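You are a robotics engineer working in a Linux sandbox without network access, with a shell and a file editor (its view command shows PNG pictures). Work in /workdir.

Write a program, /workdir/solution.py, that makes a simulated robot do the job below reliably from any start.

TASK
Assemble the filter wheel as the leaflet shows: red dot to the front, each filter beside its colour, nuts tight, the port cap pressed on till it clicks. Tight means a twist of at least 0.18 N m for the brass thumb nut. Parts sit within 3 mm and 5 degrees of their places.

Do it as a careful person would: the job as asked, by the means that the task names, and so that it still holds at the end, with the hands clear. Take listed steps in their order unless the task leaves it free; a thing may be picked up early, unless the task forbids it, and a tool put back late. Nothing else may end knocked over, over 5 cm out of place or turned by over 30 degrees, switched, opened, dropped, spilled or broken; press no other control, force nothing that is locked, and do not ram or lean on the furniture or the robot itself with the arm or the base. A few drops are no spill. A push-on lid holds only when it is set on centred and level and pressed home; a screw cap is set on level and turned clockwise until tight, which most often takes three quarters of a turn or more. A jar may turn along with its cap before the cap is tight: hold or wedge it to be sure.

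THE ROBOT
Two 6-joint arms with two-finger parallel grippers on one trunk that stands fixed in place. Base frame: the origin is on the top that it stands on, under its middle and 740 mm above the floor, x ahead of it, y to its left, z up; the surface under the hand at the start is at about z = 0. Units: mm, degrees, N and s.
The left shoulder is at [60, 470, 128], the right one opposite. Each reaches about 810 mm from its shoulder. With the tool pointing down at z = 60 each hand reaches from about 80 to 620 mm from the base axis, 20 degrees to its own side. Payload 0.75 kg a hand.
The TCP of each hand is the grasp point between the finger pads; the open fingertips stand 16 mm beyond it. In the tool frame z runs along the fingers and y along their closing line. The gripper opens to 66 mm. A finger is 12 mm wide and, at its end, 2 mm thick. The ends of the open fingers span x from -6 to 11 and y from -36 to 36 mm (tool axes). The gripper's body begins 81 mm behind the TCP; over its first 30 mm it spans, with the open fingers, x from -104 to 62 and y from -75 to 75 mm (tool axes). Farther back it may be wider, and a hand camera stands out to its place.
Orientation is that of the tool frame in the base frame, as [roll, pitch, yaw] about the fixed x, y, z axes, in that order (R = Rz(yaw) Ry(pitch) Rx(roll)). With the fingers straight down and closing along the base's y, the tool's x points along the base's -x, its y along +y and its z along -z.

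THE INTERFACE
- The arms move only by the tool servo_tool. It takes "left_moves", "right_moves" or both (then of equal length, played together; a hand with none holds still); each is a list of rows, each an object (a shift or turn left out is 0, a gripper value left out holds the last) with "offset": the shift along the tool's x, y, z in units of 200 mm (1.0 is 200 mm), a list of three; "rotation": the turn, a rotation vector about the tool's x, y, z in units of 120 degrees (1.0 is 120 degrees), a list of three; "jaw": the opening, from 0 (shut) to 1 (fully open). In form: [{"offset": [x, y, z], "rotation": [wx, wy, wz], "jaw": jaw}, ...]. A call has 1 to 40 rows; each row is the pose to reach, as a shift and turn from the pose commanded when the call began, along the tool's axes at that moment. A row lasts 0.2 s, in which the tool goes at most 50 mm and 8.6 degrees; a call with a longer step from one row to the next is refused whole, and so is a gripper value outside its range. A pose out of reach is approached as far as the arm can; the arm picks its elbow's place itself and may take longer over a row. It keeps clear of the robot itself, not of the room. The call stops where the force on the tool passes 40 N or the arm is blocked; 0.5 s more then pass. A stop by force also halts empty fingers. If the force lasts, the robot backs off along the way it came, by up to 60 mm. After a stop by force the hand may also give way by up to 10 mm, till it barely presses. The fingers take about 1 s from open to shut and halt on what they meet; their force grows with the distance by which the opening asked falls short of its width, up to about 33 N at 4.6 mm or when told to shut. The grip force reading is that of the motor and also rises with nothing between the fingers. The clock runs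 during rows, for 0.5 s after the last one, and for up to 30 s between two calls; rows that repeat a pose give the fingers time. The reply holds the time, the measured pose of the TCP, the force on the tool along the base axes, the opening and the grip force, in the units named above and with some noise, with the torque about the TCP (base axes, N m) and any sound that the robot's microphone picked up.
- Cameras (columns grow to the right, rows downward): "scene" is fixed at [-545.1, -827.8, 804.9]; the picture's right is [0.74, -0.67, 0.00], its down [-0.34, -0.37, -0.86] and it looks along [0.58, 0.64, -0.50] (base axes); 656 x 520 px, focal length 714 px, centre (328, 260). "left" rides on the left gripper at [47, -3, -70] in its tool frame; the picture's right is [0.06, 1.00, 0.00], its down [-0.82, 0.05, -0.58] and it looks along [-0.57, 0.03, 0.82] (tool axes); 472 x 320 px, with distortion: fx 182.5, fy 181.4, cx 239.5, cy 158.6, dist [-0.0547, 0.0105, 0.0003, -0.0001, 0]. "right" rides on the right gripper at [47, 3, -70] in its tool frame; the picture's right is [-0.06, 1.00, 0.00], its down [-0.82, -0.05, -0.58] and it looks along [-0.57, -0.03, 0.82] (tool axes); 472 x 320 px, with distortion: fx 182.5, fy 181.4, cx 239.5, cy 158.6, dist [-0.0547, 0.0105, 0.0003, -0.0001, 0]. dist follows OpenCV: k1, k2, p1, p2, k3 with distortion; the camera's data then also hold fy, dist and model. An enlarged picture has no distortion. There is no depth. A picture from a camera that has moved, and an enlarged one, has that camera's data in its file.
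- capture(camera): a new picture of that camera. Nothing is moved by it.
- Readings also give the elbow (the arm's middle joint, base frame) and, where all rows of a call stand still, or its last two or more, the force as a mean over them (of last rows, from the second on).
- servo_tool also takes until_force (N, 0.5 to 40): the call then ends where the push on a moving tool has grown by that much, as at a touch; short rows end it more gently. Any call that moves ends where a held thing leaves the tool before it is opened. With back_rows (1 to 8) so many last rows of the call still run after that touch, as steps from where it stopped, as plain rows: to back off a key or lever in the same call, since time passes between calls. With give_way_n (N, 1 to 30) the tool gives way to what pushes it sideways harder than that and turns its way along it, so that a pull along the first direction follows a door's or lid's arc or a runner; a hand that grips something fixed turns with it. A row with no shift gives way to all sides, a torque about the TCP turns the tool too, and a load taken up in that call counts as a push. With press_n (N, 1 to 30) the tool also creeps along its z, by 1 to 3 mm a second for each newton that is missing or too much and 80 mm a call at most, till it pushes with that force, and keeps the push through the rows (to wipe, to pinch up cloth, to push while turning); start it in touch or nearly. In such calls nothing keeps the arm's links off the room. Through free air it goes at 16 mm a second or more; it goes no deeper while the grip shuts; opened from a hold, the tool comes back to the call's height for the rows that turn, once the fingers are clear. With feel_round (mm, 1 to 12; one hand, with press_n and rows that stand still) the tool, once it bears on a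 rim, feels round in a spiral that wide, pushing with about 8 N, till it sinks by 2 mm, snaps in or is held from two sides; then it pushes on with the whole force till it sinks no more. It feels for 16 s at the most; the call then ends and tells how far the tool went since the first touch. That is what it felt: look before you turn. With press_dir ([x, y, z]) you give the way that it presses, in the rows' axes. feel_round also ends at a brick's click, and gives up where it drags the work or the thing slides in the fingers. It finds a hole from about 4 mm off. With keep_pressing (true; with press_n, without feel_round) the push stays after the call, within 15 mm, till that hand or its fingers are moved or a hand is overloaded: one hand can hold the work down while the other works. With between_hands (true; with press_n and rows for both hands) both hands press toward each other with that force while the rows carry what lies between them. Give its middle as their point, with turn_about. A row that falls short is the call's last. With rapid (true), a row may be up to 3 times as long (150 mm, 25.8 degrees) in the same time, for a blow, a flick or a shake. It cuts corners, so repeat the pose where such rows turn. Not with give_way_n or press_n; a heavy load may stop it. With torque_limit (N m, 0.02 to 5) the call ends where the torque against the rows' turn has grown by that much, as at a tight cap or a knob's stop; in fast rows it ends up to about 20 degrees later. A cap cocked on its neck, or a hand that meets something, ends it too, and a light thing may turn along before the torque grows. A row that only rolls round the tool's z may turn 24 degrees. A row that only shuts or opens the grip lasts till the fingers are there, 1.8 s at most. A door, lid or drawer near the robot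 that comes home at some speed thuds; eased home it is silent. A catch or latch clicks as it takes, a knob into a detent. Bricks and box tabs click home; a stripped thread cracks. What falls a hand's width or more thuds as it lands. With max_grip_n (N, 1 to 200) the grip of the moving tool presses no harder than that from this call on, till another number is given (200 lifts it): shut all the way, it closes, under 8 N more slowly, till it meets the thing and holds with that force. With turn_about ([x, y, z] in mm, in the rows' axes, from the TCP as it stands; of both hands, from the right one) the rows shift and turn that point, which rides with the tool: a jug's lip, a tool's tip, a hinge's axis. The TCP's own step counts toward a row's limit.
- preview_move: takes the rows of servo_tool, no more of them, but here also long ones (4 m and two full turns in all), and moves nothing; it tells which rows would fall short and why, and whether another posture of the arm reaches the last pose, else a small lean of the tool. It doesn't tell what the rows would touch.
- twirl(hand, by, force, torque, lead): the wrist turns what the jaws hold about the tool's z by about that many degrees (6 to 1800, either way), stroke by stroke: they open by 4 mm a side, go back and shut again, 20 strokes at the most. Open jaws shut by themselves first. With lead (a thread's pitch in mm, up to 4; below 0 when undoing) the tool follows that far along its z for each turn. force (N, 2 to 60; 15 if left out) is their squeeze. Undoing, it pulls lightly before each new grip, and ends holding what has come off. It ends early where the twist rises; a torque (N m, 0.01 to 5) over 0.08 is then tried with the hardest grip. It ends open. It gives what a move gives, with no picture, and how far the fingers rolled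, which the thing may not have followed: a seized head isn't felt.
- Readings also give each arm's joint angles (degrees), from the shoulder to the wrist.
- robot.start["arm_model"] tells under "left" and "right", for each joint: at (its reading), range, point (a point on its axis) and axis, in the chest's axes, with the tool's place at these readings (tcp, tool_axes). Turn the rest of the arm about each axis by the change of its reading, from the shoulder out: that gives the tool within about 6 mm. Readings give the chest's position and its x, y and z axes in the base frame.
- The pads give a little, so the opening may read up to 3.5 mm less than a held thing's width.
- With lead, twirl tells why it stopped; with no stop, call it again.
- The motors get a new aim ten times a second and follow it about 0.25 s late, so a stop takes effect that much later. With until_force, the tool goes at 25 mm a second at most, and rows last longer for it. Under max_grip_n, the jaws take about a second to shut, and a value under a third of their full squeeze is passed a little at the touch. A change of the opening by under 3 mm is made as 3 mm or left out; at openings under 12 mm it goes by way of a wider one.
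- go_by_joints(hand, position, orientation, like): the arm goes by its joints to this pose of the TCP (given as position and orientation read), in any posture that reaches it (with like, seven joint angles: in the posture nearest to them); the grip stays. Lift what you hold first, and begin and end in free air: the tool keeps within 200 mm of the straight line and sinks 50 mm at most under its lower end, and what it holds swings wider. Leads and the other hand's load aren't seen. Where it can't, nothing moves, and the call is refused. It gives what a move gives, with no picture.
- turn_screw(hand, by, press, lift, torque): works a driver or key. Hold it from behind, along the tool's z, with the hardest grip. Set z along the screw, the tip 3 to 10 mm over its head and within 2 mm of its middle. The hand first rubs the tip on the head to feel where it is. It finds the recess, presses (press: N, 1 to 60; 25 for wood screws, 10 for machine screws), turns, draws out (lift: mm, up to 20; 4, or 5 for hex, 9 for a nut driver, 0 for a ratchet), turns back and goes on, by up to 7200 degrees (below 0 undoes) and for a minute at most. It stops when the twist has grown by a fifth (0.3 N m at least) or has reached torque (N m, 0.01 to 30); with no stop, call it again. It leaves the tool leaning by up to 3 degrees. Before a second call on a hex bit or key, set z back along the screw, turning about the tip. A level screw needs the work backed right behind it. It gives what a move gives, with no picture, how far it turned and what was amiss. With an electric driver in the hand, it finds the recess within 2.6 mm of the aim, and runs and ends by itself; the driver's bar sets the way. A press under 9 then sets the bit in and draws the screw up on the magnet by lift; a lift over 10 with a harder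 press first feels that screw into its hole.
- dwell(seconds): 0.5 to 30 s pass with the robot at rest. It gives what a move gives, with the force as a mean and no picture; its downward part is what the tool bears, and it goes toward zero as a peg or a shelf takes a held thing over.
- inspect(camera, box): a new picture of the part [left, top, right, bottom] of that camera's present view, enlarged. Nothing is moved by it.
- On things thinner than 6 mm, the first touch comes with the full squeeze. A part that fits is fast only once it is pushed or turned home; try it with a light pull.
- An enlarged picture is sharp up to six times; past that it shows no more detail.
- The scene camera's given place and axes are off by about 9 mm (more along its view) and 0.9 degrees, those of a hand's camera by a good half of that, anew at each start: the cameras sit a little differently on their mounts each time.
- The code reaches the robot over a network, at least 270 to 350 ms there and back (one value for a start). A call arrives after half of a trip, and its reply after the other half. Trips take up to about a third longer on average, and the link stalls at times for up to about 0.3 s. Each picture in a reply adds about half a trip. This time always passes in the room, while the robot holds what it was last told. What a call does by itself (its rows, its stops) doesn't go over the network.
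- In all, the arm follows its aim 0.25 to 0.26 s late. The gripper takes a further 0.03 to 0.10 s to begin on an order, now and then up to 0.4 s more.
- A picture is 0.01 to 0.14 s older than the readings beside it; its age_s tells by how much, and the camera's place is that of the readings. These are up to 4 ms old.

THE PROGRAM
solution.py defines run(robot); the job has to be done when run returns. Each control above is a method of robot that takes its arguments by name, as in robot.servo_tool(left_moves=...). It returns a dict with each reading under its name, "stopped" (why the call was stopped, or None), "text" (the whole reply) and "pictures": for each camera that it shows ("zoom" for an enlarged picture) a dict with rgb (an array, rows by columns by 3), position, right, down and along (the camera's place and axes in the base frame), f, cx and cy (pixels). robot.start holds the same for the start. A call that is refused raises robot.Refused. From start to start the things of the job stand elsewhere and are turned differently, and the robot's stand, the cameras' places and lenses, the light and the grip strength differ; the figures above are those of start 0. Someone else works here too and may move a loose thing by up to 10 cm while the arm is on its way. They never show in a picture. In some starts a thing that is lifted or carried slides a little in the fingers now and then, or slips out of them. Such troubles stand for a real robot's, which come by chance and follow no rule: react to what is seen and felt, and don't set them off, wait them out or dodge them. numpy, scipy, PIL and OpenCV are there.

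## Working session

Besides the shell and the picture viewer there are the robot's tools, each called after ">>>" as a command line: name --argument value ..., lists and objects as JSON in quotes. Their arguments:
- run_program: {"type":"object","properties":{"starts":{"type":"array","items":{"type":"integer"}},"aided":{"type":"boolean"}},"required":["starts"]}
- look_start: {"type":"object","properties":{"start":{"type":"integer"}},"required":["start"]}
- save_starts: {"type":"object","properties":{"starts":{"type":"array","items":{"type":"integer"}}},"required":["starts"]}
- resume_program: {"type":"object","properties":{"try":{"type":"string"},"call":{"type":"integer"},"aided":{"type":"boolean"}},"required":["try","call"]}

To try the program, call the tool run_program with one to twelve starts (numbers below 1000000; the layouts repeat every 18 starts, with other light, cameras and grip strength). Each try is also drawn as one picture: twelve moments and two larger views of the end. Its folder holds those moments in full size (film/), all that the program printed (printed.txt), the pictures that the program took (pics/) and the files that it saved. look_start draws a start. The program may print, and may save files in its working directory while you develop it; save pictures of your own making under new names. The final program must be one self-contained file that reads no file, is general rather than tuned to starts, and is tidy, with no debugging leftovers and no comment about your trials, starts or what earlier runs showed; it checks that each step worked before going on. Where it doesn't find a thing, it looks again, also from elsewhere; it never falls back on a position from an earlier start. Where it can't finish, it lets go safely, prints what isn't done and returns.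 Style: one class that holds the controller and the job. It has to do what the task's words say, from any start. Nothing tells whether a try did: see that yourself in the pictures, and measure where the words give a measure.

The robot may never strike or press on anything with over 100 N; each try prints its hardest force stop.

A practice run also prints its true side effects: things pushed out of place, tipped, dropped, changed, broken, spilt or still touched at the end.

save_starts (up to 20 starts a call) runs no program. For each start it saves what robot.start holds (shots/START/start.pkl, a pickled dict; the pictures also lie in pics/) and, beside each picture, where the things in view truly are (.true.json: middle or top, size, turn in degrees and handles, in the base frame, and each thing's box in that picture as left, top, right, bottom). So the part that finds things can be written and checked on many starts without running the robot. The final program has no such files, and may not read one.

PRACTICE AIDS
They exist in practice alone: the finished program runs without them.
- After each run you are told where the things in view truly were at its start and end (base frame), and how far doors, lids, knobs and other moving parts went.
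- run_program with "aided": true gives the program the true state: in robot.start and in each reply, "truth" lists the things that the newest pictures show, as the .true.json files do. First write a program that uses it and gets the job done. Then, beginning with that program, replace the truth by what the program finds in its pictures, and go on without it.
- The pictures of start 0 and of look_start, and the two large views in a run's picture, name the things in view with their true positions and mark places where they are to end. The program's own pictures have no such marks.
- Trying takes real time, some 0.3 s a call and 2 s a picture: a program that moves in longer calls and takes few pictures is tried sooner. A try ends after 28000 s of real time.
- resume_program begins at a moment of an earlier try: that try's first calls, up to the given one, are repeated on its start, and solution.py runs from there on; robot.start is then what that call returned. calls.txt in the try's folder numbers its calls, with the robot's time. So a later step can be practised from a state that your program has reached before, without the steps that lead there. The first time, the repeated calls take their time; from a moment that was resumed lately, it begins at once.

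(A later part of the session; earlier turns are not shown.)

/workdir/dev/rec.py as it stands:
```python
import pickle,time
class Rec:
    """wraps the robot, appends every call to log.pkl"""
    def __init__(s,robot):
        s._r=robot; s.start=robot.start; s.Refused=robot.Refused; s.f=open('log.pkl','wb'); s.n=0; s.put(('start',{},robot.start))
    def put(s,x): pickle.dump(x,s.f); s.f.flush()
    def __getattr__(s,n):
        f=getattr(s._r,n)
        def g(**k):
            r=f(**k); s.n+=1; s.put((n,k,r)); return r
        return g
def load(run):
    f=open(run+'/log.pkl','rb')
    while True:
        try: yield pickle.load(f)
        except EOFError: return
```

>>> resume_program --try "022_start112" --call 631 --aided true

```text
start 112: the program ran to its end; ended at 3236 s after 1110 calls; force stops 0; side effects: none; picture: runs/026_start112/film.png
truly, at the start (base frame, mm): thrust bush middle [400.0, -164.0, 5.0], turned 132.0 degrees; pocket wheel middle [225.0, -92.0, 11.0], turned -43.0 degrees; red filter cell middle [442.0, -47.0, 8.0], turned 81.0 degrees; orange filter cell middle [339.0, -368.0, 8.0], turned 153.0 degrees; yellow filter cell middle [121.0, -221.0, 8.0], turned -130.0 degrees; green filter cell middle [355.0, -42.0, 8.0], turned 26.0 degrees; teal filter cell middle [369.0, -264.0, 8.0], turned 15.0 degrees; blue filter cell middle [201.0, -248.0, 8.0], turned -100.0 degrees; purple filter cell middle [169.0, 29.0, 8.0], turned 88.0 degrees; grey filter cell middle [371.0, 166.0, 8.0], turned 161.0 degrees; clear wheel cover middle [235.0, 269.0, 13.0], turned -93.0 degrees; brass thumb nut middle [425.0, 166.0, 7.0], turned -38.0 degrees; brass thumb nut middle [358.0, 293.0, 7.0], turned -61.0 degrees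; brass thumb nut middle [454.0, 348.0, 7.0], turned -116.0 degrees; port cap middle [370.0, 360.0, 6.0], turned -59.0 degrees; filter wheel leaflet middle [599.0, 75.0, 133.0], turned -90.0 degrees
truly, at the end (base frame, mm): pocket wheel middle [305.0, 75.0, 47.0], turned -90.0 degrees; orange filter cell middle [275.0, 46.0, 46.0], turned 180.0 degrees; yellow filter cell middle [305.0, 33.0, 46.0], turned -9.0 degrees; green filter cell middle [335.0, 46.0, 46.0], turned -143.0 degrees; teal filter cell middle [347.0, 75.0, 46.0], turned 178.0 degrees; blue filter cell middle [335.0, 105.0, 46.0], turned -5.0 degrees; purple filter cell middle [305.0, 117.0, 46.0], turned 140.0 degrees; clear wheel cover middle [307.0, 75.0, 75.0], turned -90.0 degrees; brass thumb nut middle [243.0, 13.0, 73.0], turned -1.0 degrees; brass thumb nut middle [373.0, 75.0, 73.0], turned 115.0 degrees; port cap middle [370.0, 360.0, 6.0], turned -59.0 degrees; filter wheel leaflet middle [599.0, 75.0, 133.0], turned -90.0 degrees; new flashlamp middle [460.0, -640.0, 18.0], turned 90.0 degrees; mirror head middle [396.0, 425.0, 23.0], turned -90.0 degrees; beam splitter head middle [310.0, 425.0, 21.0], turned -90.0 degrees; pump chamber leaflet middle [321.0, -780.0, 133.0], turned 90.0 degrees
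fitting the right nut: stopped in row 16 (left hand): the held thing left the tool; the commanded pose is now the measured one
14 cpu 21
```

```bash
cd /workdir; d=$(ls -d runs/*_start112 | tail -1); grep "VAR\|====\|PRINT\|heard\|Error" $d/dbg.txt | cut -c1-160
```

```text
[632 t1088] ==== fitting the left nut
[713 t1303] VAR after -74.00
[762 t1372] VAR std from -24 -1 (0.29) 0 (0.26) 1 (0.28) 2 (0.29) 3 (0.29)
[798 t1433] VAR 10/row from 0 4 (0.11) 4 (0.25) 5 (0.11)
[834 t1490] VAR 23/row from 2 2 (0.25) 3 (0.15) 3 (0.23)
[870 t1565] VAR 2.6/row from 1 2 (0.21) 3 (0.23) 5 (0.31)
[906 t1638] VAR 1/row from 2 3 (0.18) 4 (0.26) 5 (0.28)
[950 t1743] VAR 0.5/row from 3 4 (0.19) 6 (0.28) 7 (0.26)
[955 t1750] ==== fitting the right nut
[1036 t1940] VAR after 12.00
[1085 t2010] VAR std from -21 0 (0.27) 1 (0.29) 2 (0.26) 3 (0.25) 4 (0.29)
[1113 t2055] PRINT fitting the right nut: stopped in row 16 (left hand): the held thing left the tool; the commanded pose is now the measured one left [252.87  
[1145 t2103] VAR after -3.00
[1209 t2196] VAR std from -2 -2 (0.29) -2 (0.28) -1 (0.24) -1 (0.25) 0 (0.28)
[1249 t2262] VAR 10/row from -3 -2 (0.12) -2 (0.09) -2 (0.08)
[1285 t2318] VAR 23/row from -4 -4 (0.22) -4 (0.25) -4 (0.24)
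[1321 t2392] VAR 2.6/row from -6 -5 (0.39) -4 (0.30) -3 (0.33)
[1357 t2467] VAR 1/row from -5 -5 (0.19) -4 (0.25) -3 (0.29)
[1396 t2565] VAR 0.5/row from -6 -5 (0.26) -3 (0.28) -2 (0.23)
[1401 t2572] ==== fitting the back nut
[1498 t2786] VAR after 125.00
[1553 t2864] VAR std from -10 -2 (0.32) -1 (0.29) 0 (0.29) 1 (0.30) 1 (0.26)
[1589 t2925] VAR 10/row from -1 2 (0.02) 2 (0.02) 3 (-0.03)
[1625 t2982] VAR 23/row from 1 4 (0.03) 5 (-0.04) 8 (0.00)
[1661 t3056] VAR 2.6/row from 6 6 (0.19) 7 (0.15) 8 (0.13)
[1697 t3130] VAR 1/row from 6 6 (0.16) 7 (0.09) 8 (0.14)
[1736 t3229] VAR 0.5/row from 6 7 (0.20) 8 (0.21) 10 (0.21)
```

```bash
cd /workdir && cat build.sh && wc -l src/* && cat src/z_final.py && cat src/z_dev.py
```

```text
cd /workdir; cat src/a_geo.py src/b_parts.py src/c_ctl.py src/d_job.py src/${1:-z_dev}.py > solution.py; python3 -m pyflakes solution.py 2>/dev/null; python3 -c "import ast;ast.parse(open('solution.py').read())"
  558 src/a_geo.py
   95 src/b_parts.py
  412 src/c_ctl.py
  536 src/d_job.py
   87 src/z_dev.py
  116 src/z_exp.py
    4 src/z_final.py
 1808 total


def run(robot):
    FilterWheelJob(robot).run()


import os, sys, pickle, time, traceback, functools; sys.path.insert(0, '/workdir/dev')
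from rec import Rec, load
LOG = open('dbg.txt', 'w'); J = None; RESUME = None; C = FilterWheelJob
def dbg(*a):
    np.set_printoptions(precision=2, suppress=True, linewidth=200)
    print(f"[{J.robot.n} t{J.reading['clock']:.0f}]", *[f"{x:.2f}" if isinstance(x, (float, np.floating)) else x for x in a], file=LOG, flush=True)
_print = print
def print(*a, **k):
    _print(*a, **k)
    if 'file' not in k: dbg('PRINT', *a, J.hand, J.tool(J.hand)[:3, 3], J.gap(J.hand))
def news(r): return ' | '.join(l[:70] for l in r['text'].split('\n') if not l.startswith(('left', 'right', 'clock', 'chest')))
def P(p): return None if p is None else np.r_[p[:3, 3], yaw_of(p), tilt_of(p)].round(1)
_fit = fit; FITS = open('fits.pkl', 'wb'); MATCHES = []
def fit(view, shape, pose, spread, *a, **k):
    out = _fit(view, shape, pose, spread, *a, **k)
    fr = sys._getframe(1); fr = fr.f_back if fr.f_code.co_name in ('measure', 'fit_upright') else fr; who = fr.f_code.co_name
    MATCHES.append(round(float(out[1]), 2))
    if who not in ('sight_base', 'sight_fingers'):
        if len(MATCHES) == 1:
            loc = fr.f_locals
            pickle.dump((J.robot.n, who, getattr(loc.get('part'), 'name', loc.get('name')), {k: v for k, v in view.items() if k != 'pixels'}, pose, out[:2], {k: v for k, v in loc.items() if isinstance(v, np.ndarray) and v.shape == (4, 4) or k == 'screens'}), FITS); FITS.flush()
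        if MATCHES[-1] >= max(MATCHES):
            seen = invert(view['pose']) @ out[0]; im = view['rgb'][..., ::-1].copy(); px = project(view, transform(seen, shape(invert(seen)[:3, 3])[:, :3]))
            for p, c in zip(px, lookup(view, view['blind'], px)[1]):
                if c: cv2.circle(im, tuple(int(v) for v in p.round()), 1, (0, 255, 0), -1)
            cv2.imwrite(f'fit_{J.robot.n}_{who}.png', im)
    return out
def hook(name, after, before=None):
    f = getattr(C, name)
    def g(s, *a, **k):
        b = before(s, *a, **k) if before else None
        out = f(s, *a, **k); after(s, out, b, *a, **k); return out
    setattr(C, name, g)
def F(s): return np.array(s.reading[s.hand + '_ft_force'])
hook('look', lambda s, o, b, *a: MATCHES.clear())
hook('examine', lambda s, o, b, h, p, spot: dbg('examine', p.name, h, spot, MATCHES, P(o)))
hook('look_round', lambda s, o, b, p, spot: dbg('round', spot, o))
hook('survey', lambda s, o, b: dbg('survey'))
hook('calibrate', lambda s, o, b, h: dbg('calib', h, o, len(s.sightings), P(s.carriers['base']), s.faults[h]))
hook('arrive', lambda s, o, b, h, p, *a: dbg('arrive', s.robot.n - b, difference(p, s.tool(h))[:3]), lambda s, *a: s.robot.n)
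hook('pick', lambda s, o, b, l: dbg('picked', s.hand, P(s.tried[-1]), s.gap(s.hand), 'grip', s.reading[s.hand + '_gripper_force']))
hook('sight_held', lambda s, o, b: dbg('held', MATCHES, s.held[:3, 3] - b[:3, 3], 'lean', righting(b), righting(s.held), s.held[:3, 3]), lambda s: s.held)
hook('sight_carrier', lambda s, o, b, n: dbg('carrier', n, MATCHES, difference(b, s.carriers[n])[[0, 1, 2, 5]], yaw_of(s.carriers[n])), lambda s, n: s.carriers[n])
hook('sight_seated', lambda s, o, b: dbg('check', MATCHES, None if o is None else difference(s.seat_of(s.part), o)))
hook('line_up', lambda s, o, b, h, p, *a: dbg('line', s.robot.n - b, difference(p, s.tool(h))), lambda s, *a: s.robot.n)
hook('lower', lambda s, o, b, g: dbg('lower', o, s.robot.n - b, difference(g, s.tool(s.hand)), F(s), news(s.reading)), lambda s, *a: s.robot.n)
hook('free_spot', lambda s, o, b: dbg('free', P(o)))
hook('choose_grip', lambda s, o, b, *a: s.robot.n - b != 1 and dbg('previews', s.robot.n - b, o[0], P(o[1])), lambda s, *a: s.robot.n)
hook('roll', lambda s, o, b, h, a, st, **k: st < 15 and dbg('roll', round(a), round(abs(s.joints(h)[5] - b)), o, s.gap(h), s.tool(h)[:3, 3], news(s.reading)), lambda s, h, *a, **k: s.joints(h)[5])
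hook('command', lambda s, o, b, h, r, a, **k: ('press_n' in k or 'heard' in s.reading['text'] or 'out of reach' in s.reading['text']) and dbg('cmd', k, s.tool(h)[:3, 3], F(s), news(s.reading)))
def snap(s, step, name, tries):
    d = {k: v for k, v in s.__dict__.items() if k not in ('robot', 'reading', 'fitted', 'part')}
    d['fitted'] = [p.name for p in s.fitted]; d['views'] = [{k: x for k, x in v.items() if k != 'pixels'} for v in s.views] if s.views is not None and not s.fitted else s.views and [np.packbits(v['blind']) for v in s.views]
    pickle.dump(d, open(f'state_{s.robot.n}.pkl', 'wb')); dbg('==== ' + name)
hook('persist', lambda *a: None, snap)
def resume(robot):
    global J
    import glob
    folder, call = RESUME; J = C.__new__(C); J.__dict__.update(pickle.load(open(f'{folder}/state_{call}.pkl', 'rb')))
    root = [f for f in sorted(glob.glob('/workdir/runs/*_' + folder.split('_')[-1])) if f <= folder and 'finding' in open(f + '/dbg.txt').readline()][-1]
    first = sorted(glob.glob(root + '/state_*.pkl'), key=lambda f: int(f.split('_')[-1][:-4]))[1]
    masks = J.views; J.views = [dict(v, pixels=np.float32(v['rgb'])) for v in pickle.load(open(first, 'rb'))['views']]
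    for v, m in zip(J.views, masks or ()):
        if not isinstance(m, dict): v['blind'] = np.unpackbits(m).reshape(v['blind'].shape) > 0
    J.fitted = [p for p in STEPS if p.name in J.fitted]; J.robot = Rec(robot); J.robot.n = call; J.part = STEPS[len(J.fitted)]
    J.robot.start = next(load(root))[2] if os.path.exists(root + '/log.pkl') else pickle.load(open('/workdir/shots/' + root.split('start')[-1] + '/start.pkl', 'rb'))
    J.reading = J.robot.dwell(seconds=0.5)
def do(parts):
    for part in parts:
        if part in (CELLS[0], COVER) and WHEEL in J.fitted: J.persist(J.align_wheel, "turning the wheel", 12)
        if part is COVER: J.spare_cover = None
        J.part, J.left_at = part, None
        J.persist(J.install, f"fitting the {part.name}", 14); J.fitted.append(part)
EXPERIMENT = None
def run(robot):
    global J
    try:
        if RESUME: resume(robot)
        else: J = C(Rec(robot))
        if EXPERIMENT: EXPERIMENT()
        elif RESUME: do(STEPS[len(J.fitted):]); [J.park(h) for h in HANDS]
        else: J.run()
    except Exception:
        dbg(traceback.format_exc()); _print(traceback.format_exc()[-300:])
    _print(len(J.fitted), 'cpu', round(time.process_time()))
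```

```bash
cd /workdir && cat src/d_job.py | head -500
```

```text
    # ------------------------------------------------------------ the table

    def survey(self):
        """Look over the whole table with both hands, from other places than the time before."""
        views = []
        for hand in HANDS:
            for x, y, yaw in SURVEYS[self.surveys % len(SURVEYS)]:
                pose = downward((x, SIDE[hand] * y, 220), SIDE[hand] * yaw)
                self.travel(hand, pose, gap=FULL_GAP)
                views.append(self.look(hand))
        self.surveys += 1
        return views

    def chart(self, views):
        """Keep the views, and note where things stand on the table. Gives them from above."""
        self.views = [dict(view, pose=self.camera_at(view["hand"], view["joints"]))
                      for view in views]
        layers = [top_view(view, self.floors() + 10) for view in self.views]
        taken = coverage(layers, marked) > 0.55
        taken = cv2.morphologyEx(taken.astype(np.uint8), cv2.MORPH_OPEN, np.ones((2, 2)))
        self.clutter = MAP[::2, ::2][taken[::2, ::2] > 0]
        return layers

    def prepare(self):
        """Survey the table, find the base, and calibrate both arms against it."""
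        self.sightings, self.carriers = [], {}
        for hand in HANDS:
            self.park(hand)
            if not any(self.sight_fingers(hand) for _ in self.sides(hand, 3)):
                raise RuntimeError(f"the {hand} camera does not make out its fingers")
        blue = coverage(self.chart(self.survey()), slate) * (MAP[..., 0] < 520)
        spots = peaks(cv2.blur(cv2.blur(blue, (75, 75)), (15, 15)), 0.2, 1000)
        if not spots:
            raise RuntimeError("the base is not in sight")
        self.carriers["base"] = frame((*spots[0], TABLE_TO_BASE))
        if not all(self.calibrate(hand) for hand in HANDS[::-1]):
            raise RuntimeError("the base is not made out")
        self.chart(self.views)
        self.spare_cover = self.find(COVER)
        return True

    def seat_of(self, part):
        return self.carriers[part.carrier] @ frame(part.seat)

    def assembly(self, without=None):
        """The solids of the base and of the parts that are on it, but for the one so named."""
        solids = [] if without == "base" else placed(self.carriers["base"], BASE_SOLIDS)
        for part in self.fitted:
            if part.name != without:
                solids += placed(self.seat_of(part), solids_of(part))
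        return solids

    def floors(self):
        """For each place on MAP, the height at which a loose part would lie there."""
        if not self.carriers:
            return np.zeros(MAP.shape[:2])
        base = self.carriers["base"]
        floors = TABLE_TO_BASE * (abs((MAP - base[:2, 3]) @ base[:2, :2]).max(-1) < 77)
        if COVER in self.fitted:
            floors[floors > 0] += NUT_SEAT
        elif WHEEL in self.fitted:
            floors[distances(base[:3, 3]) < WHEEL.radius] += BUSH_HEIGHT + WHEEL_TOP
        return floors

    def obstacles(self, spot=(0, 0), spared=0.0):
        """The solids on the table, leaving out loose things within spared mm of the spot."""
        base = self.carriers["base"]
        solids = [*ROBOT_SOLIDS, *self.assembly(), *placed(base, plate(0) + LEAFLET_SOLIDS)]
        for cover in (self.carriers.get("cover"), self.spare_cover):
            if cover is not None:
                solids += placed(cover, plate(EYELET_TOP))
        loose = self.clutter[(np.linalg.norm(self.clutter - spot[:2], axis=1) > spared)
                             & (abs(self.clutter - base[:2, 3]).max(1) > 95)]
        return np.array(solids + [(x, y, 0, 45, 2) for x, y in loose])

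    def known(self, part):
        """The solids that stand out of base, wheel and cover, but for those at the part's seat."""
        solids, floors, seat = self.assembly(), self.floors(), self.seat_of(part)[:2, 3]
        if self.spare_cover is not None and part is not COVER:
            solids += placed(self.spare_cover, COVER_SOLIDS)
        return [(*spot, foot, top, radius) for *spot, foot, top, radius in solids
                if radius < 20 and top > at(floors, spot) and np.linalg.norm(seat - spot) > 10]

    def resemblance(self, part, views, height=10):
        """For each place on MAP, how much it looks like the part, this high above its floor."""
        known, heights = self.known(part), self.floors() + height
        layers = [top_view(blinded(view, known), heights) for view in views]
        scores = likeness(layers, part.colour, part.hole, part.radius)
        for *spot, _, _, radius in known:
            scores[distances(spot) < radius] = 0
        for *spot, _, _, radius in ROBOT_SOLIDS:
            scores[distances(spot) < radius + min(part.extent, 60) - 10] = 0
        return scores

    def candidates(self, part, views):
        """Places that look like the part, the likeliest first."""
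        scores = self.resemblance(part, views)
        ahead, aside = np.moveaxis(MAP - self.carriers["base"][:2, 3], -1, 0)
        scores[(ahead > 205) & ((abs(aside) < 200) | (aside > 370))] = 0      # the leaflets
        scores[abs(MAP[..., 1]) > 520] = 0
        scores *= 1 - 0.5 * ramp(aside, 260, 340)                             # another kit's parts
        doubtful = np.maximum(abs(ahead), abs(aside)) < 76 + min(part.extent, 60)
        for spot in self.doubted:
            doubtful |= distances(spot) < part.radius
        scores[doubtful] *= 0.4
        return peaks(scores, max(0.06, 0.3 * scores.max()), 1.5 * part.radius)

    def look_round(self, part, spot):
        """Places near the spot that look like the part, seen afresh from higher up."""
        hand = min(HANDS, key=lambda hand: np.linalg.norm(spot - self.shoulder[hand][:2]))
        yaw, views = self.outward(hand, spot), []
        for turn, back in ((0, 110), (0, 20), (SIDE[hand] * 150, 30)):
            over = transform(yawed(yaw + turn, (*spot, 220)), (-back, 0, 0))
            self.travel(hand, downward((max(over[0], 170), *over[1:]), yaw + turn), gap=FULL_GAP)
            views.append(self.look(hand))
        return [other for other in self.candidates(part, views)
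                if np.linalg.norm(other - spot) < 200]

    def places(self, part):
        """Where to look for the part: where it should be, then round about, then anywhere."""
        charted = self.candidates(part, self.views)
        for spot in charted[:1] if self.left_at is None else [self.left_at]:
            yield spot
            yield from self.look_round(part, spot)[:3]
        yield from charted[1:2]
        for _ in range(3):
            self.chart(self.survey())
            yield from self.candidates(part, self.views)[:4]

    def examine(self, hand, part, spot):
        """The pose of the part if it lies at this spot below the hand, else None.

        A part that does not lie flat has to be seen alike from two sides.
        """
        known, middles = self.known(part), []
        for _ in self.sides(hand, 3):
            scores = self.resemblance(part, [self.look(hand)], part.grip[2])
            spots = peaks(scores * (distances(spot) < 25), 0.08, 100)
            if not spots:
                break
            anchor = frame((*spots[0], at(self.floors(), spots[0])))
            view = blinded(self.look(hand, box(anchor, part.extent + 12, 20)), known)
            pose = recognise(view, part, anchor, self.assembly())
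            if pose is not None and all(np.linalg.norm(pose[:2, 3] - other) > radius
                                        for *other, _, _, radius in known):
                middle = transform(pose, (0, 0, part.height / 2))
                if lies_flat(pose) or any(np.linalg.norm(middle - other) < 6 for other in middles):
                    return pose
                middles.append(middle)
        return None

    def find(self, part):
        """Find the part, and measure it from close by."""
        for spot in self.places(part):
            lying = frame((spot[0] - part.grip[0], spot[1], at(self.floors(), spot)))
            hand, grip = self.choose_grip(part, lying)
            if hand is not None:
                self.travel(hand, raised(grip, 62), gap=FULL_GAP)
                lying = self.examine(hand, part, spot)
                if lying is not None:
                    return lying
            self.doubted.append(spot)
        raise LookupError(f"the {part.name} is not to be found")

    # ------------------------------------------------------------ choosing

    def serves(self, hand, part):
        """Whether the hand, pointing straight down, reaches the part's seat."""
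        spot = transform(self.seat_of(part), part.grip) + (0, 0, part.entry + 3)
        return self.can_reach(hand, pinch(spot, self.outward(hand, spot)))

    def choose_seating(self, hand, part, held):
        """The cost and the turn with which a part so held best goes on its seat, if it can."""
        best = DETOUR, None
        lean = abs(righting(held))
        if lean > SEATING_LEAN or not self.serves(hand, part):
            return best
        solids, points = np.array(self.assembly()), hand_points(part.width + 2 * RELEASE)
        for turn in [0] if part in KEYED else range(0, 360, 10):
            pose = self.seat_of(part) @ yawed(turn) @ invert(held)
            if self.can_reach(hand, raised(pose, part.entry + 3)):
                cost = (self.strain(hand, pose) + 5 * crowding(transform(pose, points), solids, 4)
                        + 3 * (1 + held[0, 0]) * (part is COVER))
                if best[1] is None or cost < best[0]:
                    best = cost, turn
        return best

    def choose_grip(self, part, lying):
        """The hand and the pose that best take the part, if it can be, straight to its seat."""
        solids = self.obstacles(transform(lying, part.grip), part.extent + 10)
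        points = hand_points(part.width + 2 * OPENING)
        options, onward = [], {}
        for hand, grip in product(HANDS, grips(part, lying)):
            if self.can_reach(hand, raised(grip, 12)):
                held = invert(grip) @ lying
                lean = abs(righting(held))
                if part in KEYED or (hand, round(lean)) not in onward:
                    onward[hand, round(lean)] = self.choose_seating(hand, part, held)[0]
                cost = (self.strain(hand, grip) + crowding(transform(grip, points), solids, 10)
                        + min(onward[hand, round(lean)], DETOUR) + lean
                        + np.linalg.norm(self.wrist_offset(hand, grip)) / 300)
                options.append((cost + 10 * likes(grip, self.tried), hand, grip))
        for _ in range(min(len(options), 40)):
            options.sort(key=itemgetter(0))
            _, hand, grip = options.pop(0)
            self.make_room(hand)
            if self.allows(hand, grip):
                return hand, grip
            options = [(cost + 5 * likes(other, [grip]), *rest, other)
                       for cost, *rest, other in options]
        return None, None

    def free_spot(self):
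        """The tool's pose that sets the held part down, as upright as can be, in a free place."""
        hand, part, held = self.hand, self.part, self.held
        lean = np.clip(righting(held), -MOST_LEAN, MOST_LEAN)
        shoulders = [self.shoulder[other] for other in HANDS if self.serves(other, part)]
        body = np.vstack([ring(0, 0, 0, radius)[:, :3]
                          for radius in np.linspace(0.3, 1, 4) * (part.extent + 8)])
        points, here = hand_points(part.width + 2 * OPENING), self.tool(hand)[:3, 3]
        spots = grid(range(100, 460, 12), self.carriers["base"][1, 3] + span(264, 12), [0])
        best, solids = (np.inf, None), self.obstacles()
        for spot in sorted(spots, key=lambda spot: np.linalg.norm(spot - here)):
            way = np.linalg.norm(spot - here) / 300
            if way > best[0]:
                break
            if not any(250 < np.hypot(*(spot - shoulder)[:2]) < 555 for shoulder in shoulders):
                continue
            for turn in (0, 90, -90) if abs(lean) > SEATING_LEAN else (0,):
                pose = downward(spot, self.outward(hand, spot) + turn, lean)
                pose[:3, 3] += spot - transform(pose @ held, (0, 0, part.height / 2))
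                pose = raised(pose, -min(lowest(part, pose @ held), fingertips(pose) - 1))
                if self.can_reach(hand, raised(pose, 25)):
                    taken = np.vstack([body + spot, transform(pose, points)])
                    cost = way + self.strain(hand, pose) + crowding(taken, solids, 20)
                    best = min(best, (cost, pose), key=itemgetter(0))
        if best[1] is None:
            raise RuntimeError("there is no place to set it down")
        return best[1]

    # ------------------------------------------------------------ measuring

    def sight_held(self):
        """Measure where the part is in the hand; it may have slid or swung between the pads."""
        hand, part = self.hand, self.part
        view = self.look(hand, box(self.tool(hand) @ self.held, part.extent + 6, 18))
        view["pose"] = self.true_mount(hand)
        middle = frame(transform(self.held, part.grip))
        stance = invert(middle) @ self.held
        shape, best = posed(part.edges, stance), (0.5, middle)
        for doubt, swing in ((4, 0), *product([9], (0, 10, -10, 20, -20, 32, -32))):
            shifts = grid(span(doubt, doubt / 7), span(2, 1), span(doubt, doubt / 5))
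            pose = sweep(view, shape, middle, shifts, [(0, swing, 0)], 2.5)
            match, pose = fit_upright(view, shape, pose, 3 if part in KEYED else 0.1)
            best = max(best, (match - abs(swing) / 400, pose), key=itemgetter(0))
            if best[0] > 0.7 and not swing:
                break
        self.held = best[1] @ stance

    def sight_carrier(self, name):
        """Measure the base, the wheel or the cover from where the hand is."""
        hand, pose = self.hand, self.carriers[name]
        view = self.look(hand, box(pose, 70, 30))
        if self.held is not None:
            view = blinded(view, placed(self.tool(hand) @ self.held, solids_of(self.part)))
        edges = {"base": base_edges, "wheel": wheel_edges, "cover": cover_edges}[name]
        shape = screened(edges, placed(invert(pose), self.assembly(without=name)))
        spread, best = (1, 1, 1, 0.3, 0.3, 1), 0.5
        for doubt in (0, 4):
            found = sweep(view, shape, pose, grid(span(doubt, 1), span(doubt, 1), [0]),
                          grid([0], [0], span(22 if name == "wheel" else 0, 1)))
            found, match, _ = fit(view, shape, found, spread)
            if match > best:
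                best, self.carriers[name] = match, levelled(found)
            if match > 0.7:
                break
        return best > 0.5

    def sight_seated(self):
        """The pose of the part as it lies on or over its seat, or None if it is not seen there."""
        hand, part = self.hand, self.part
        seat = self.seat_of(part)
        view = self.look(hand, box(seat, part.extent + 8, part.entry + part.height))
        shape, best = screened(part.edges, placed(invert(seat), self.assembly())), (0.5, None)
        for heights in ([0], [part.rest + 2], np.arange(0, part.entry + 2, 1.5)):
            pose = sweep(view, shape, seat, grid(span(3, 0.5), span(3, 0.5), heights),
                         grid([0], [0], span(22 if part is WHEEL else 0, 1)), 2.5)
            best = max(best, fit_upright(view, shape, pose, 3 if part in KEYED else 0.1),
                       key=itemgetter(0))
            if best[0] > 0.86:
                break
        return best[1]

    def inspect_seat(self, rest, slack=1.0):
        """Look if the part lies level, at most rest mm over its seat. Gives that and its pose."""
        hand, part, seen = self.hand, self.part, None
        over = transform(self.seat_of(part), part.grip) + (0, 0, 47 + part.rest)
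        self.move(hand, pinch(over, yaw_of(self.tool(hand))), gap=FULL_GAP)
        for attempt in self.sides(hand, 2):
            if attempt:
                self.sight_carrier(part.carrier)
            pose = self.sight_seated()
            if pose is not None:
                seen, miss = pose, pose[:3, 3] - self.seat_of(part)[:3, 3]
                excess = np.hypot(*miss[:2]) / 2.2, (miss[2] - rest) / 1.6, tilt_of(pose) / 3.5
                if max(excess) < slack:
                    return True, pose
        return False, seen

    # ------------------------------------------------------------ handling

    def holding(self):
        return self.gap(self.hand) > 6

    def grasp(self, part):
        self.set_gap(self.hand, 0)
        if not -4.5 < self.gap(self.hand) - part.width < 1.5:
            raise RuntimeError("the fingers have not got it")

    def pick(self, lying):
        """Take the part up from where it lies."""
        part = self.part
        hand, grip = self.choose_grip(part, lying)
        self.left_at = transform(lying, part.grip)[:2]
        if hand is None:
            raise RuntimeError("neither hand can take it")
        self.tried.append(grip)
        if np.linalg.norm(difference(self.tool(hand), grip)[[0, 1, 3, 4, 5]]) > 35:
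            self.travel(hand, raised(grip, 62))
        self.move(hand, raised(grip, 45), gap=part.width + 2 * OPENING)
        self.arrive(hand, grip)
        self.grasp(part)
        self.held = invert(self.tool(hand)) @ lying
        self.held[1, 3] -= transform(self.held, part.grip)[1]
        self.clicked = False
        self.rise(hand)
        self.chart([blinded(view, placed(lying, solids_of(part)), 5) for view in self.views])

    def let_go(self):
        """Take the load off the arm, open the fingers a little and go up."""
        hand = self.hand
        if self.held is not None:
            self.left_at = transform(self.tool(hand) @ self.held, self.part.grip)[:2]
            self.held = None
        self.relax(hand)
        self.set_gap(hand, self.gap(hand) + 2 * RELEASE + 1.5)
        self.move(hand, raised(self.tool(hand), 22), 6)

    def set_down(self):
        """Set the held part down where it can be taken better."""
        hand = self.hand
        self.rise(hand)
        self.sight_held()
        pose = self.free_spot()
        self.travel(hand, raised(pose, 45))
        self.move(hand, raised(pose, 12), 15)
        self.move(hand, raised(pose, -2.5), 4, free=False)
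        self.let_go()

    def lower(self, goal):
        """Lower the lined-up part gently till it goes no further. True if it has gone in."""
        hand, part = self.hand, self.part
        joints, height = self.joints(hand), part.entry - 2.5
        drops = np.linspace(0, self.above(hand, goal) - height, 5)[1:]
        self.follow(hand, joints + np.outer(drops, self.dip(hand, joints)), free=False)
        shift = self.joints(hand) - self.posture(hand, raised(goal, self.above(hand, goal)))
        while (self.above(hand, goal) > part.rest + 0.3 and height > part.rest - 4
               and self.above(hand, goal) < height + 7 and self.push(hand) < BINDING):
            height -= min(5, max(height - part.rest + 1.5, 2.5))
            start = min(self.above(hand, goal), height + 5)
            self.follow(hand, [self.posture(hand, raised(goal, between)) + shift
                               for between in np.linspace(start, height, 3)[1:]], free=False)
        return self.above(hand, goal) < part.entry - 1.6

    def insert(self, turn):
        """Set the held part on its seat, with this turn, and let it go."""
        hand, part = self.hand, self.part
        for _ in range(3):
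            self.travel(hand, raised(self.seat_of(part) @ yawed(turn) @ invert(self.held),
                                     part.entry + 35))
            self.sight_held()
            self.sight_carrier(part.carrier)
            if abs(righting(self.held)) > SEATING_LEAN + 4:
                raise RuntimeError("it has swung round in the fingers")
            goal = self.seat_of(part) @ yawed(turn) @ invert(self.held)
            self.move(hand, raised(goal, part.entry + 2 * HOVER), 10)
            self.line_up(hand, raised(goal, part.entry), 0.55, 0.25 if part is COVER else 1.0)
            if self.lower(goal):
                self.let_go()
                return
            self.relax(hand)
        raise RuntimeError("it does not go on its seat")

    def press(self, pose, forces):
        """Press the part down with the fingertips, harder and harder unless it clicks."""
        hand, part = self.hand, self.part
        over = transform(pose, (0, 0, part.height)) + (0, 0, 9)
        over = pinch(over, yaw_of(self.tool(hand)), aside=3.4)
        self.move(hand, raised(over, 25), gap=min(part.width - 5, 20))
        self.arrive(hand, over, (1.2, 1.2, 3))
        for force in forces:
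            self.servo(hand, [self.aim[hand]] * 8, press_n=force)
            if self.clicked:
                break
        self.move(hand, raised(over, 20), 8)

    def screw(self, pose):
        """Run the nut down in long strokes, and tighten it in short ones till the pads slip."""
        hand, part = self.hand, self.part
        spot = np.array([*pose[:2, 3], self.seat_of(part)[2, 3] + 8.6])
        start = pinch(spot, self.outward(hand, spot) + STROKE / 2, aside=1.0)
        self.move(hand, pinch(spot + (0, 0, 25), yaw_of(self.tool(hand)), aside=0))
        idle, twists, down = [], [], False
        for _ in range(18):
            self.set_gap(hand, part.width + 10)
            back = self.joints(hand)[5] - self.posture(hand, start)[5]
            self.roll(hand, SIDE[hand] * back, 22)
            if (abs(difference(start, self.tool(hand))[:3]) > (1.8, 2.5, 2.5)).any():
                self.arrive(hand, start, (1.2, 1.4, 1.6))
                self.relax(hand)
            self.grasp(part)
            if down:
                friction = np.median(idle) if idle else 0.03
                twists.append(max([self.roll(hand, 9, 3) for _ in range(4)]) - friction)
                down = twists[-1] > TIGHT / 2
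                if down and len(twists) > 1 and max(twists) >= TIGHT:
                    self.let_go()
                    return
            else:
                twist = self.roll(hand, STROKE, 10, torque_limit=0.12)
                down, twists = bool(self.reading["stopped"]), []
                idle += [] if down else [twist]
        raise RuntimeError("it does not come tight")

    # ------------------------------------------------------------ the job

    def settle(self):
        """See that the part sits on its seat, and make it fast. False if it does not."""
        part = self.part
        sits, pose = self.inspect_seat(part.rest)
        if pose is not None and not sits:
            self.press(pose, [6])
            sits, pose = self.inspect_seat(part.rest, 1.35)
        if sits and part in NUTS:
            self.screw(pose)
            sits = self.inspect_seat(0, 1.35)[0]
        if sits and part is CAP:
            self.press(pose, [12, 20, 28])
            sits = self.clicked and self.inspect_seat(0, 1.35)[0]
        if sits and part in KEYED:
            self.carriers[part.name] = levelled(pose)
        return sits

    def install(self):
        """Take the part in work one step on its way. True once it is fitted."""
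        part, seat = self.part, self.seat_of(self.part)[:2, 3]
        if self.left_at is not None and np.linalg.norm(self.left_at - seat) < 20:
            if self.serves(self.hand, part) and self.settle():
                return True
        self.pick(self.find(part))
        turn = self.choose_seating(self.hand, part, self.held)[1]
        if turn is None:
            self.set_down()
        else:
            self.insert(turn)
        return False

    def align_wheel(self):
        """Turn the wheel by its hub toward the front. True once the red dot is there."""
        wheel = self.carriers["wheel"]
        hand, grip = self.choose_grip(WHEEL, wheel)
        if hand is None:
            raise RuntimeError("neither hand can take the hub")
        self.travel(hand, raised(grip, 55), gap=FULL_GAP)
        if not (self.sight_carrier("base") and self.sight_carrier("wheel")):
            self.tried.append(grip)
            raise RuntimeError("the wheel is not made out")
        self.carriers["wheel"] = red_to_front(self.look(hand), self.carriers["wheel"])
        error = wrap(yaw_of(self.carriers["wheel"]) - yaw_of(self.carriers["base"]))
        if abs(error) < 1.2:
            return True
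        grip[:3, 3] += self.carriers["wheel"][:3, 3] - wheel[:3, 3]
        self.move(hand, raised(grip, 25), gap=WHEEL.width + 8)
        self.arrive(hand, grip, (1.2, 1.2, 1.6))
        self.relax(hand)
        self.grasp(WHEEL)
        self.roll(hand, np.clip(error, -25, 25), 2)
        self.let_go()
        return False

    def back_off(self):
        """Get the hand at work empty and clear."""
        if self.held is not None and self.holding():
            self.set_down()
        else:
            self.let_go()

    def persist(self, step, name, tries):
        """Repeat the step till it is done, backing off after each trouble."""
```

```bash
cd /workdir && sed -n 498,540p src/d_job.py; cat src/b_parts.py
```

```text
    def persist(self, step, name, tries):
        """Repeat the step till it is done, backing off after each trouble."""
        troubled, self.tried = False, []
        for _ in range(tries):
            try:
                if troubled:
                    self.back_off()
                    troubled = False
                if step():
                    return
            except (RuntimeError, self.robot.Refused) as trouble:
                print(f"{name}: {trouble}")
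                troubled = True
        raise LookupError(f"{name} does not succeed")

    def assemble(self):
        self.persist(self.prepare, "finding the base", 3)
        for part in STEPS:
            if part in (CELLS[0], COVER):
                self.persist(self.align_wheel, "turning the wheel", 12)
            if part is COVER:
                self.spare_cover = None
            self.part, self.left_at = part, None
            self.persist(self.install, f"fitting the {part.name}", 14)
            self.fitted.append(part)

    def run(self):
        try:
            self.assemble()
            print("The filter wheel is assembled.")
        except LookupError as trouble:
            missing = ", ".join(part.name for part in STEPS if part not in self.fitted)
            print(f"Stopping: {trouble}. Not done: {missing}.")
        for step in (self.back_off, *(partial(self.park, hand) for hand in HANDS)):
            try:
                step()
            except (RuntimeError, self.robot.Refused) as trouble:
                print(f"standing clear: {trouble}")


# ---------------------------------------------------------------- the parts
# A part is found as a ring (hole, radius) of its colour. It reaches extent mm from its origin,
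# and is pinched at grip, where it is width wide. It belongs at seat on its carrier, which it first
# meets entry mm higher; rest mm above its seat it stops, till it is screwed or pressed home.

Part = namedtuple("Part", "name edges colour hole radius extent width height grip "
                          "carrier seat entry rest", defaults=[0.0])

CELL_COLOURS = {"red": hued(0, 10), "orange": hued(22, 10), "yellow": hued(51, 8),
                "green": hued(130, 22), "teal": hued(183, 14), "blue": hued(227, 15),
                "purple": hued(267, 20), "grey": greyish}
BRASS = hued(39, 9)
COVER_SEAT, NUT_SEAT, CAP_SEAT = 35.7, 39.6, 6.8
BUSH = Part("bush", bush_edges, whitish, 6.5, 11.5, 11, 22, BUSH_HEIGHT, (0, 0, 6.7),
            "base", (0, 0, 0), SHAFT_TOP)
WHEEL = Part("wheel", wheel_edges, blackish, 0, 58, 59, 25.8, 22, (0, 0, 15.5),
             "base", (0, 0, BUSH_HEIGHT), SHAFT_TOP - BUSH_HEIGHT)
CELLS = [Part(f"{name} cell", cell_edges, colour, 0, 11 if name == "grey" else 12.7, 13, 25.4, 15,
              (0, 0, 12.2), "wheel", (*42 * way, POCKET_FLOOR), WHEEL_TOP - POCKET_FLOOR)
         for (name, colour), way in zip(CELL_COLOURS.items(), POCKET_WAYS)]
COVER = Part("cover", cover_edges, blackish, 0, 15, 108, 30, 24, (KNOB_X, 0, 17),
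             "base", (0, 0, COVER_SEAT), STUD_TOP - COVER_SEAT)
NUTS = [Part(f"{name} nut", nut_edges, BRASS, 0, 12.8, 13, 25.8, 14, (0, 0, 8),
             "base", (*post, NUT_SEAT), STUD_TOP - NUT_SEAT, 6.2)
        for name, post in zip(("left", "right", "back"), POSTS)]
CAP = Part("port cap", cap_edges, CELL_COLOURS["red"], 0, 16.8, 17, 33.6, 12, (0, 0, 7.5),
           "cover", (PORT_X, 0, CAP_SEAT), PORT_TOP - CAP_SEAT, 2.0)
STEPS = [BUSH, WHEEL, *CELLS, COVER, *NUTS, CAP]
KEYED = (WHEEL, COVER)             # these have to be turned the right way
REVERSIBLE = (BUSH, *CELLS)        # these are alike either way up
MOST_LEAN = 40.0                   # at which the hand still clears the table


def lowest(part, pose):
    """The height of the lowest point of a round part."""
    rims = np.vstack([ring(0, 0, z, part.extent)[:, :3] for z in (0, part.height)])
    return transform(pose, rims)[:, 2].min()


def solids_of(part):
    plain = [(0, 0, 0, part.height, part.extent)]
    return WHEEL_SOLIDS if part is WHEEL else COVER_SOLIDS if part is COVER else plain


def grips(part, lying):
    """The poses in which the tool may pinch the part, across its axis, as it lies."""
    tilt = tilt_of(lying)
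    spot = transform(lying, part.grip if tilt < 35 else (0, 0, part.height / 2))
    if lies_flat(lying):
        ways = product(range(0, 360, 15), (0, 7, 14, -14) if tilt < 90 else (-MOST_LEAN, MOST_LEAN))
    else:
        ways = product(yaw_toward(lying[:3, 2]) + np.array([0, 180]), span(MOST_LEAN, 5))
    poses = [pinch(spot, yaw, lean) for yaw, lean in ways]
    return [raised(pose, max(lowest(part, lying) + 2.7 - fingertips(pose), 0)) for pose in poses]


def stances(part):
    """The ways in which the part may lie about the place where its colour is seen.

    Gives those in which it lies flat, and those in which it lies on its side or leans on something.
    """
    if part in KEYED:
        middles = (KNOB_X, PORT_X) if part is COVER else (0,)
        return [[frame((-x, 0, height)) for x in middles] for height in (0, 12)]
    groups = ((0,), (90, 25, 50)) if part in REVERSIBLE else ((0, 180), (90, 25, 50, 130, 155))
    groups = [[frame(turn=(0, tilt, 0)) @ frame((0, 0, -part.height / 2)) for tilt in tilts]
              for tilts in groups]
    return [[raised(pose, -lowest(part, pose)) for pose in poses] for poses in groups]


def recognise(view, part, anchor, screens):
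    """The pose of the part near the anchor that best explains the view, or None."""
    keyed, (flat, tipped) = part in KEYED, stances(part)
    level = (3, 3, 6 if anchor[2, 3] else 1, 0.5, 0.5, 3 if keyed else 0.1)
    loose = (3, 3, 8, 8, 8, 3) if keyed else (3, 3, 3, 2, 10, 3)
    best_merit, best_match, best = 0, 0, None
    for poses, spread, turn, least in ((flat, level, 180 * keyed, 0.6), (tipped, loose, 180, 0.73)):
        for stance in poses if best_match < 0.75 else ():
            shape = screened(posed(part.edges, stance), placed(invert(anchor), screens))
            pose, match = measure(view, shape, anchor, 10, turn, spread)
            merit = (match - least) * len(shape(transform(invert(pose), view["pose"][:3, 3])))
            if merit > best_merit and pose[2, 3] > anchor[2, 3] - 7:
                best_merit, best_match, best = merit, match, pose @ stance
    return red_to_front(view, best) if part is WHEEL and best is not None else best


def red_to_front(view, wheel):
    """Of the wheel's eight like turns, the one that has its dots where they belong."""
    dots = transform(wheel, [(*21.46 * way, 0) for way in POCKET_WAYS])
    *tones, weight = [at(layer, dots) for layer in top_view(view, wheel[2, 3] + WHEEL_TOP)]
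    likes = np.array([cell.colour(*tones) for cell in CELLS[:7]]) * (weight > 0)
    votes = [np.trace(np.roll(likes, -turn, axis=1)) + 0.5 * (turn == 0) for turn in range(8)]
    return wheel @ yawed(45 * np.argmax(votes))
```

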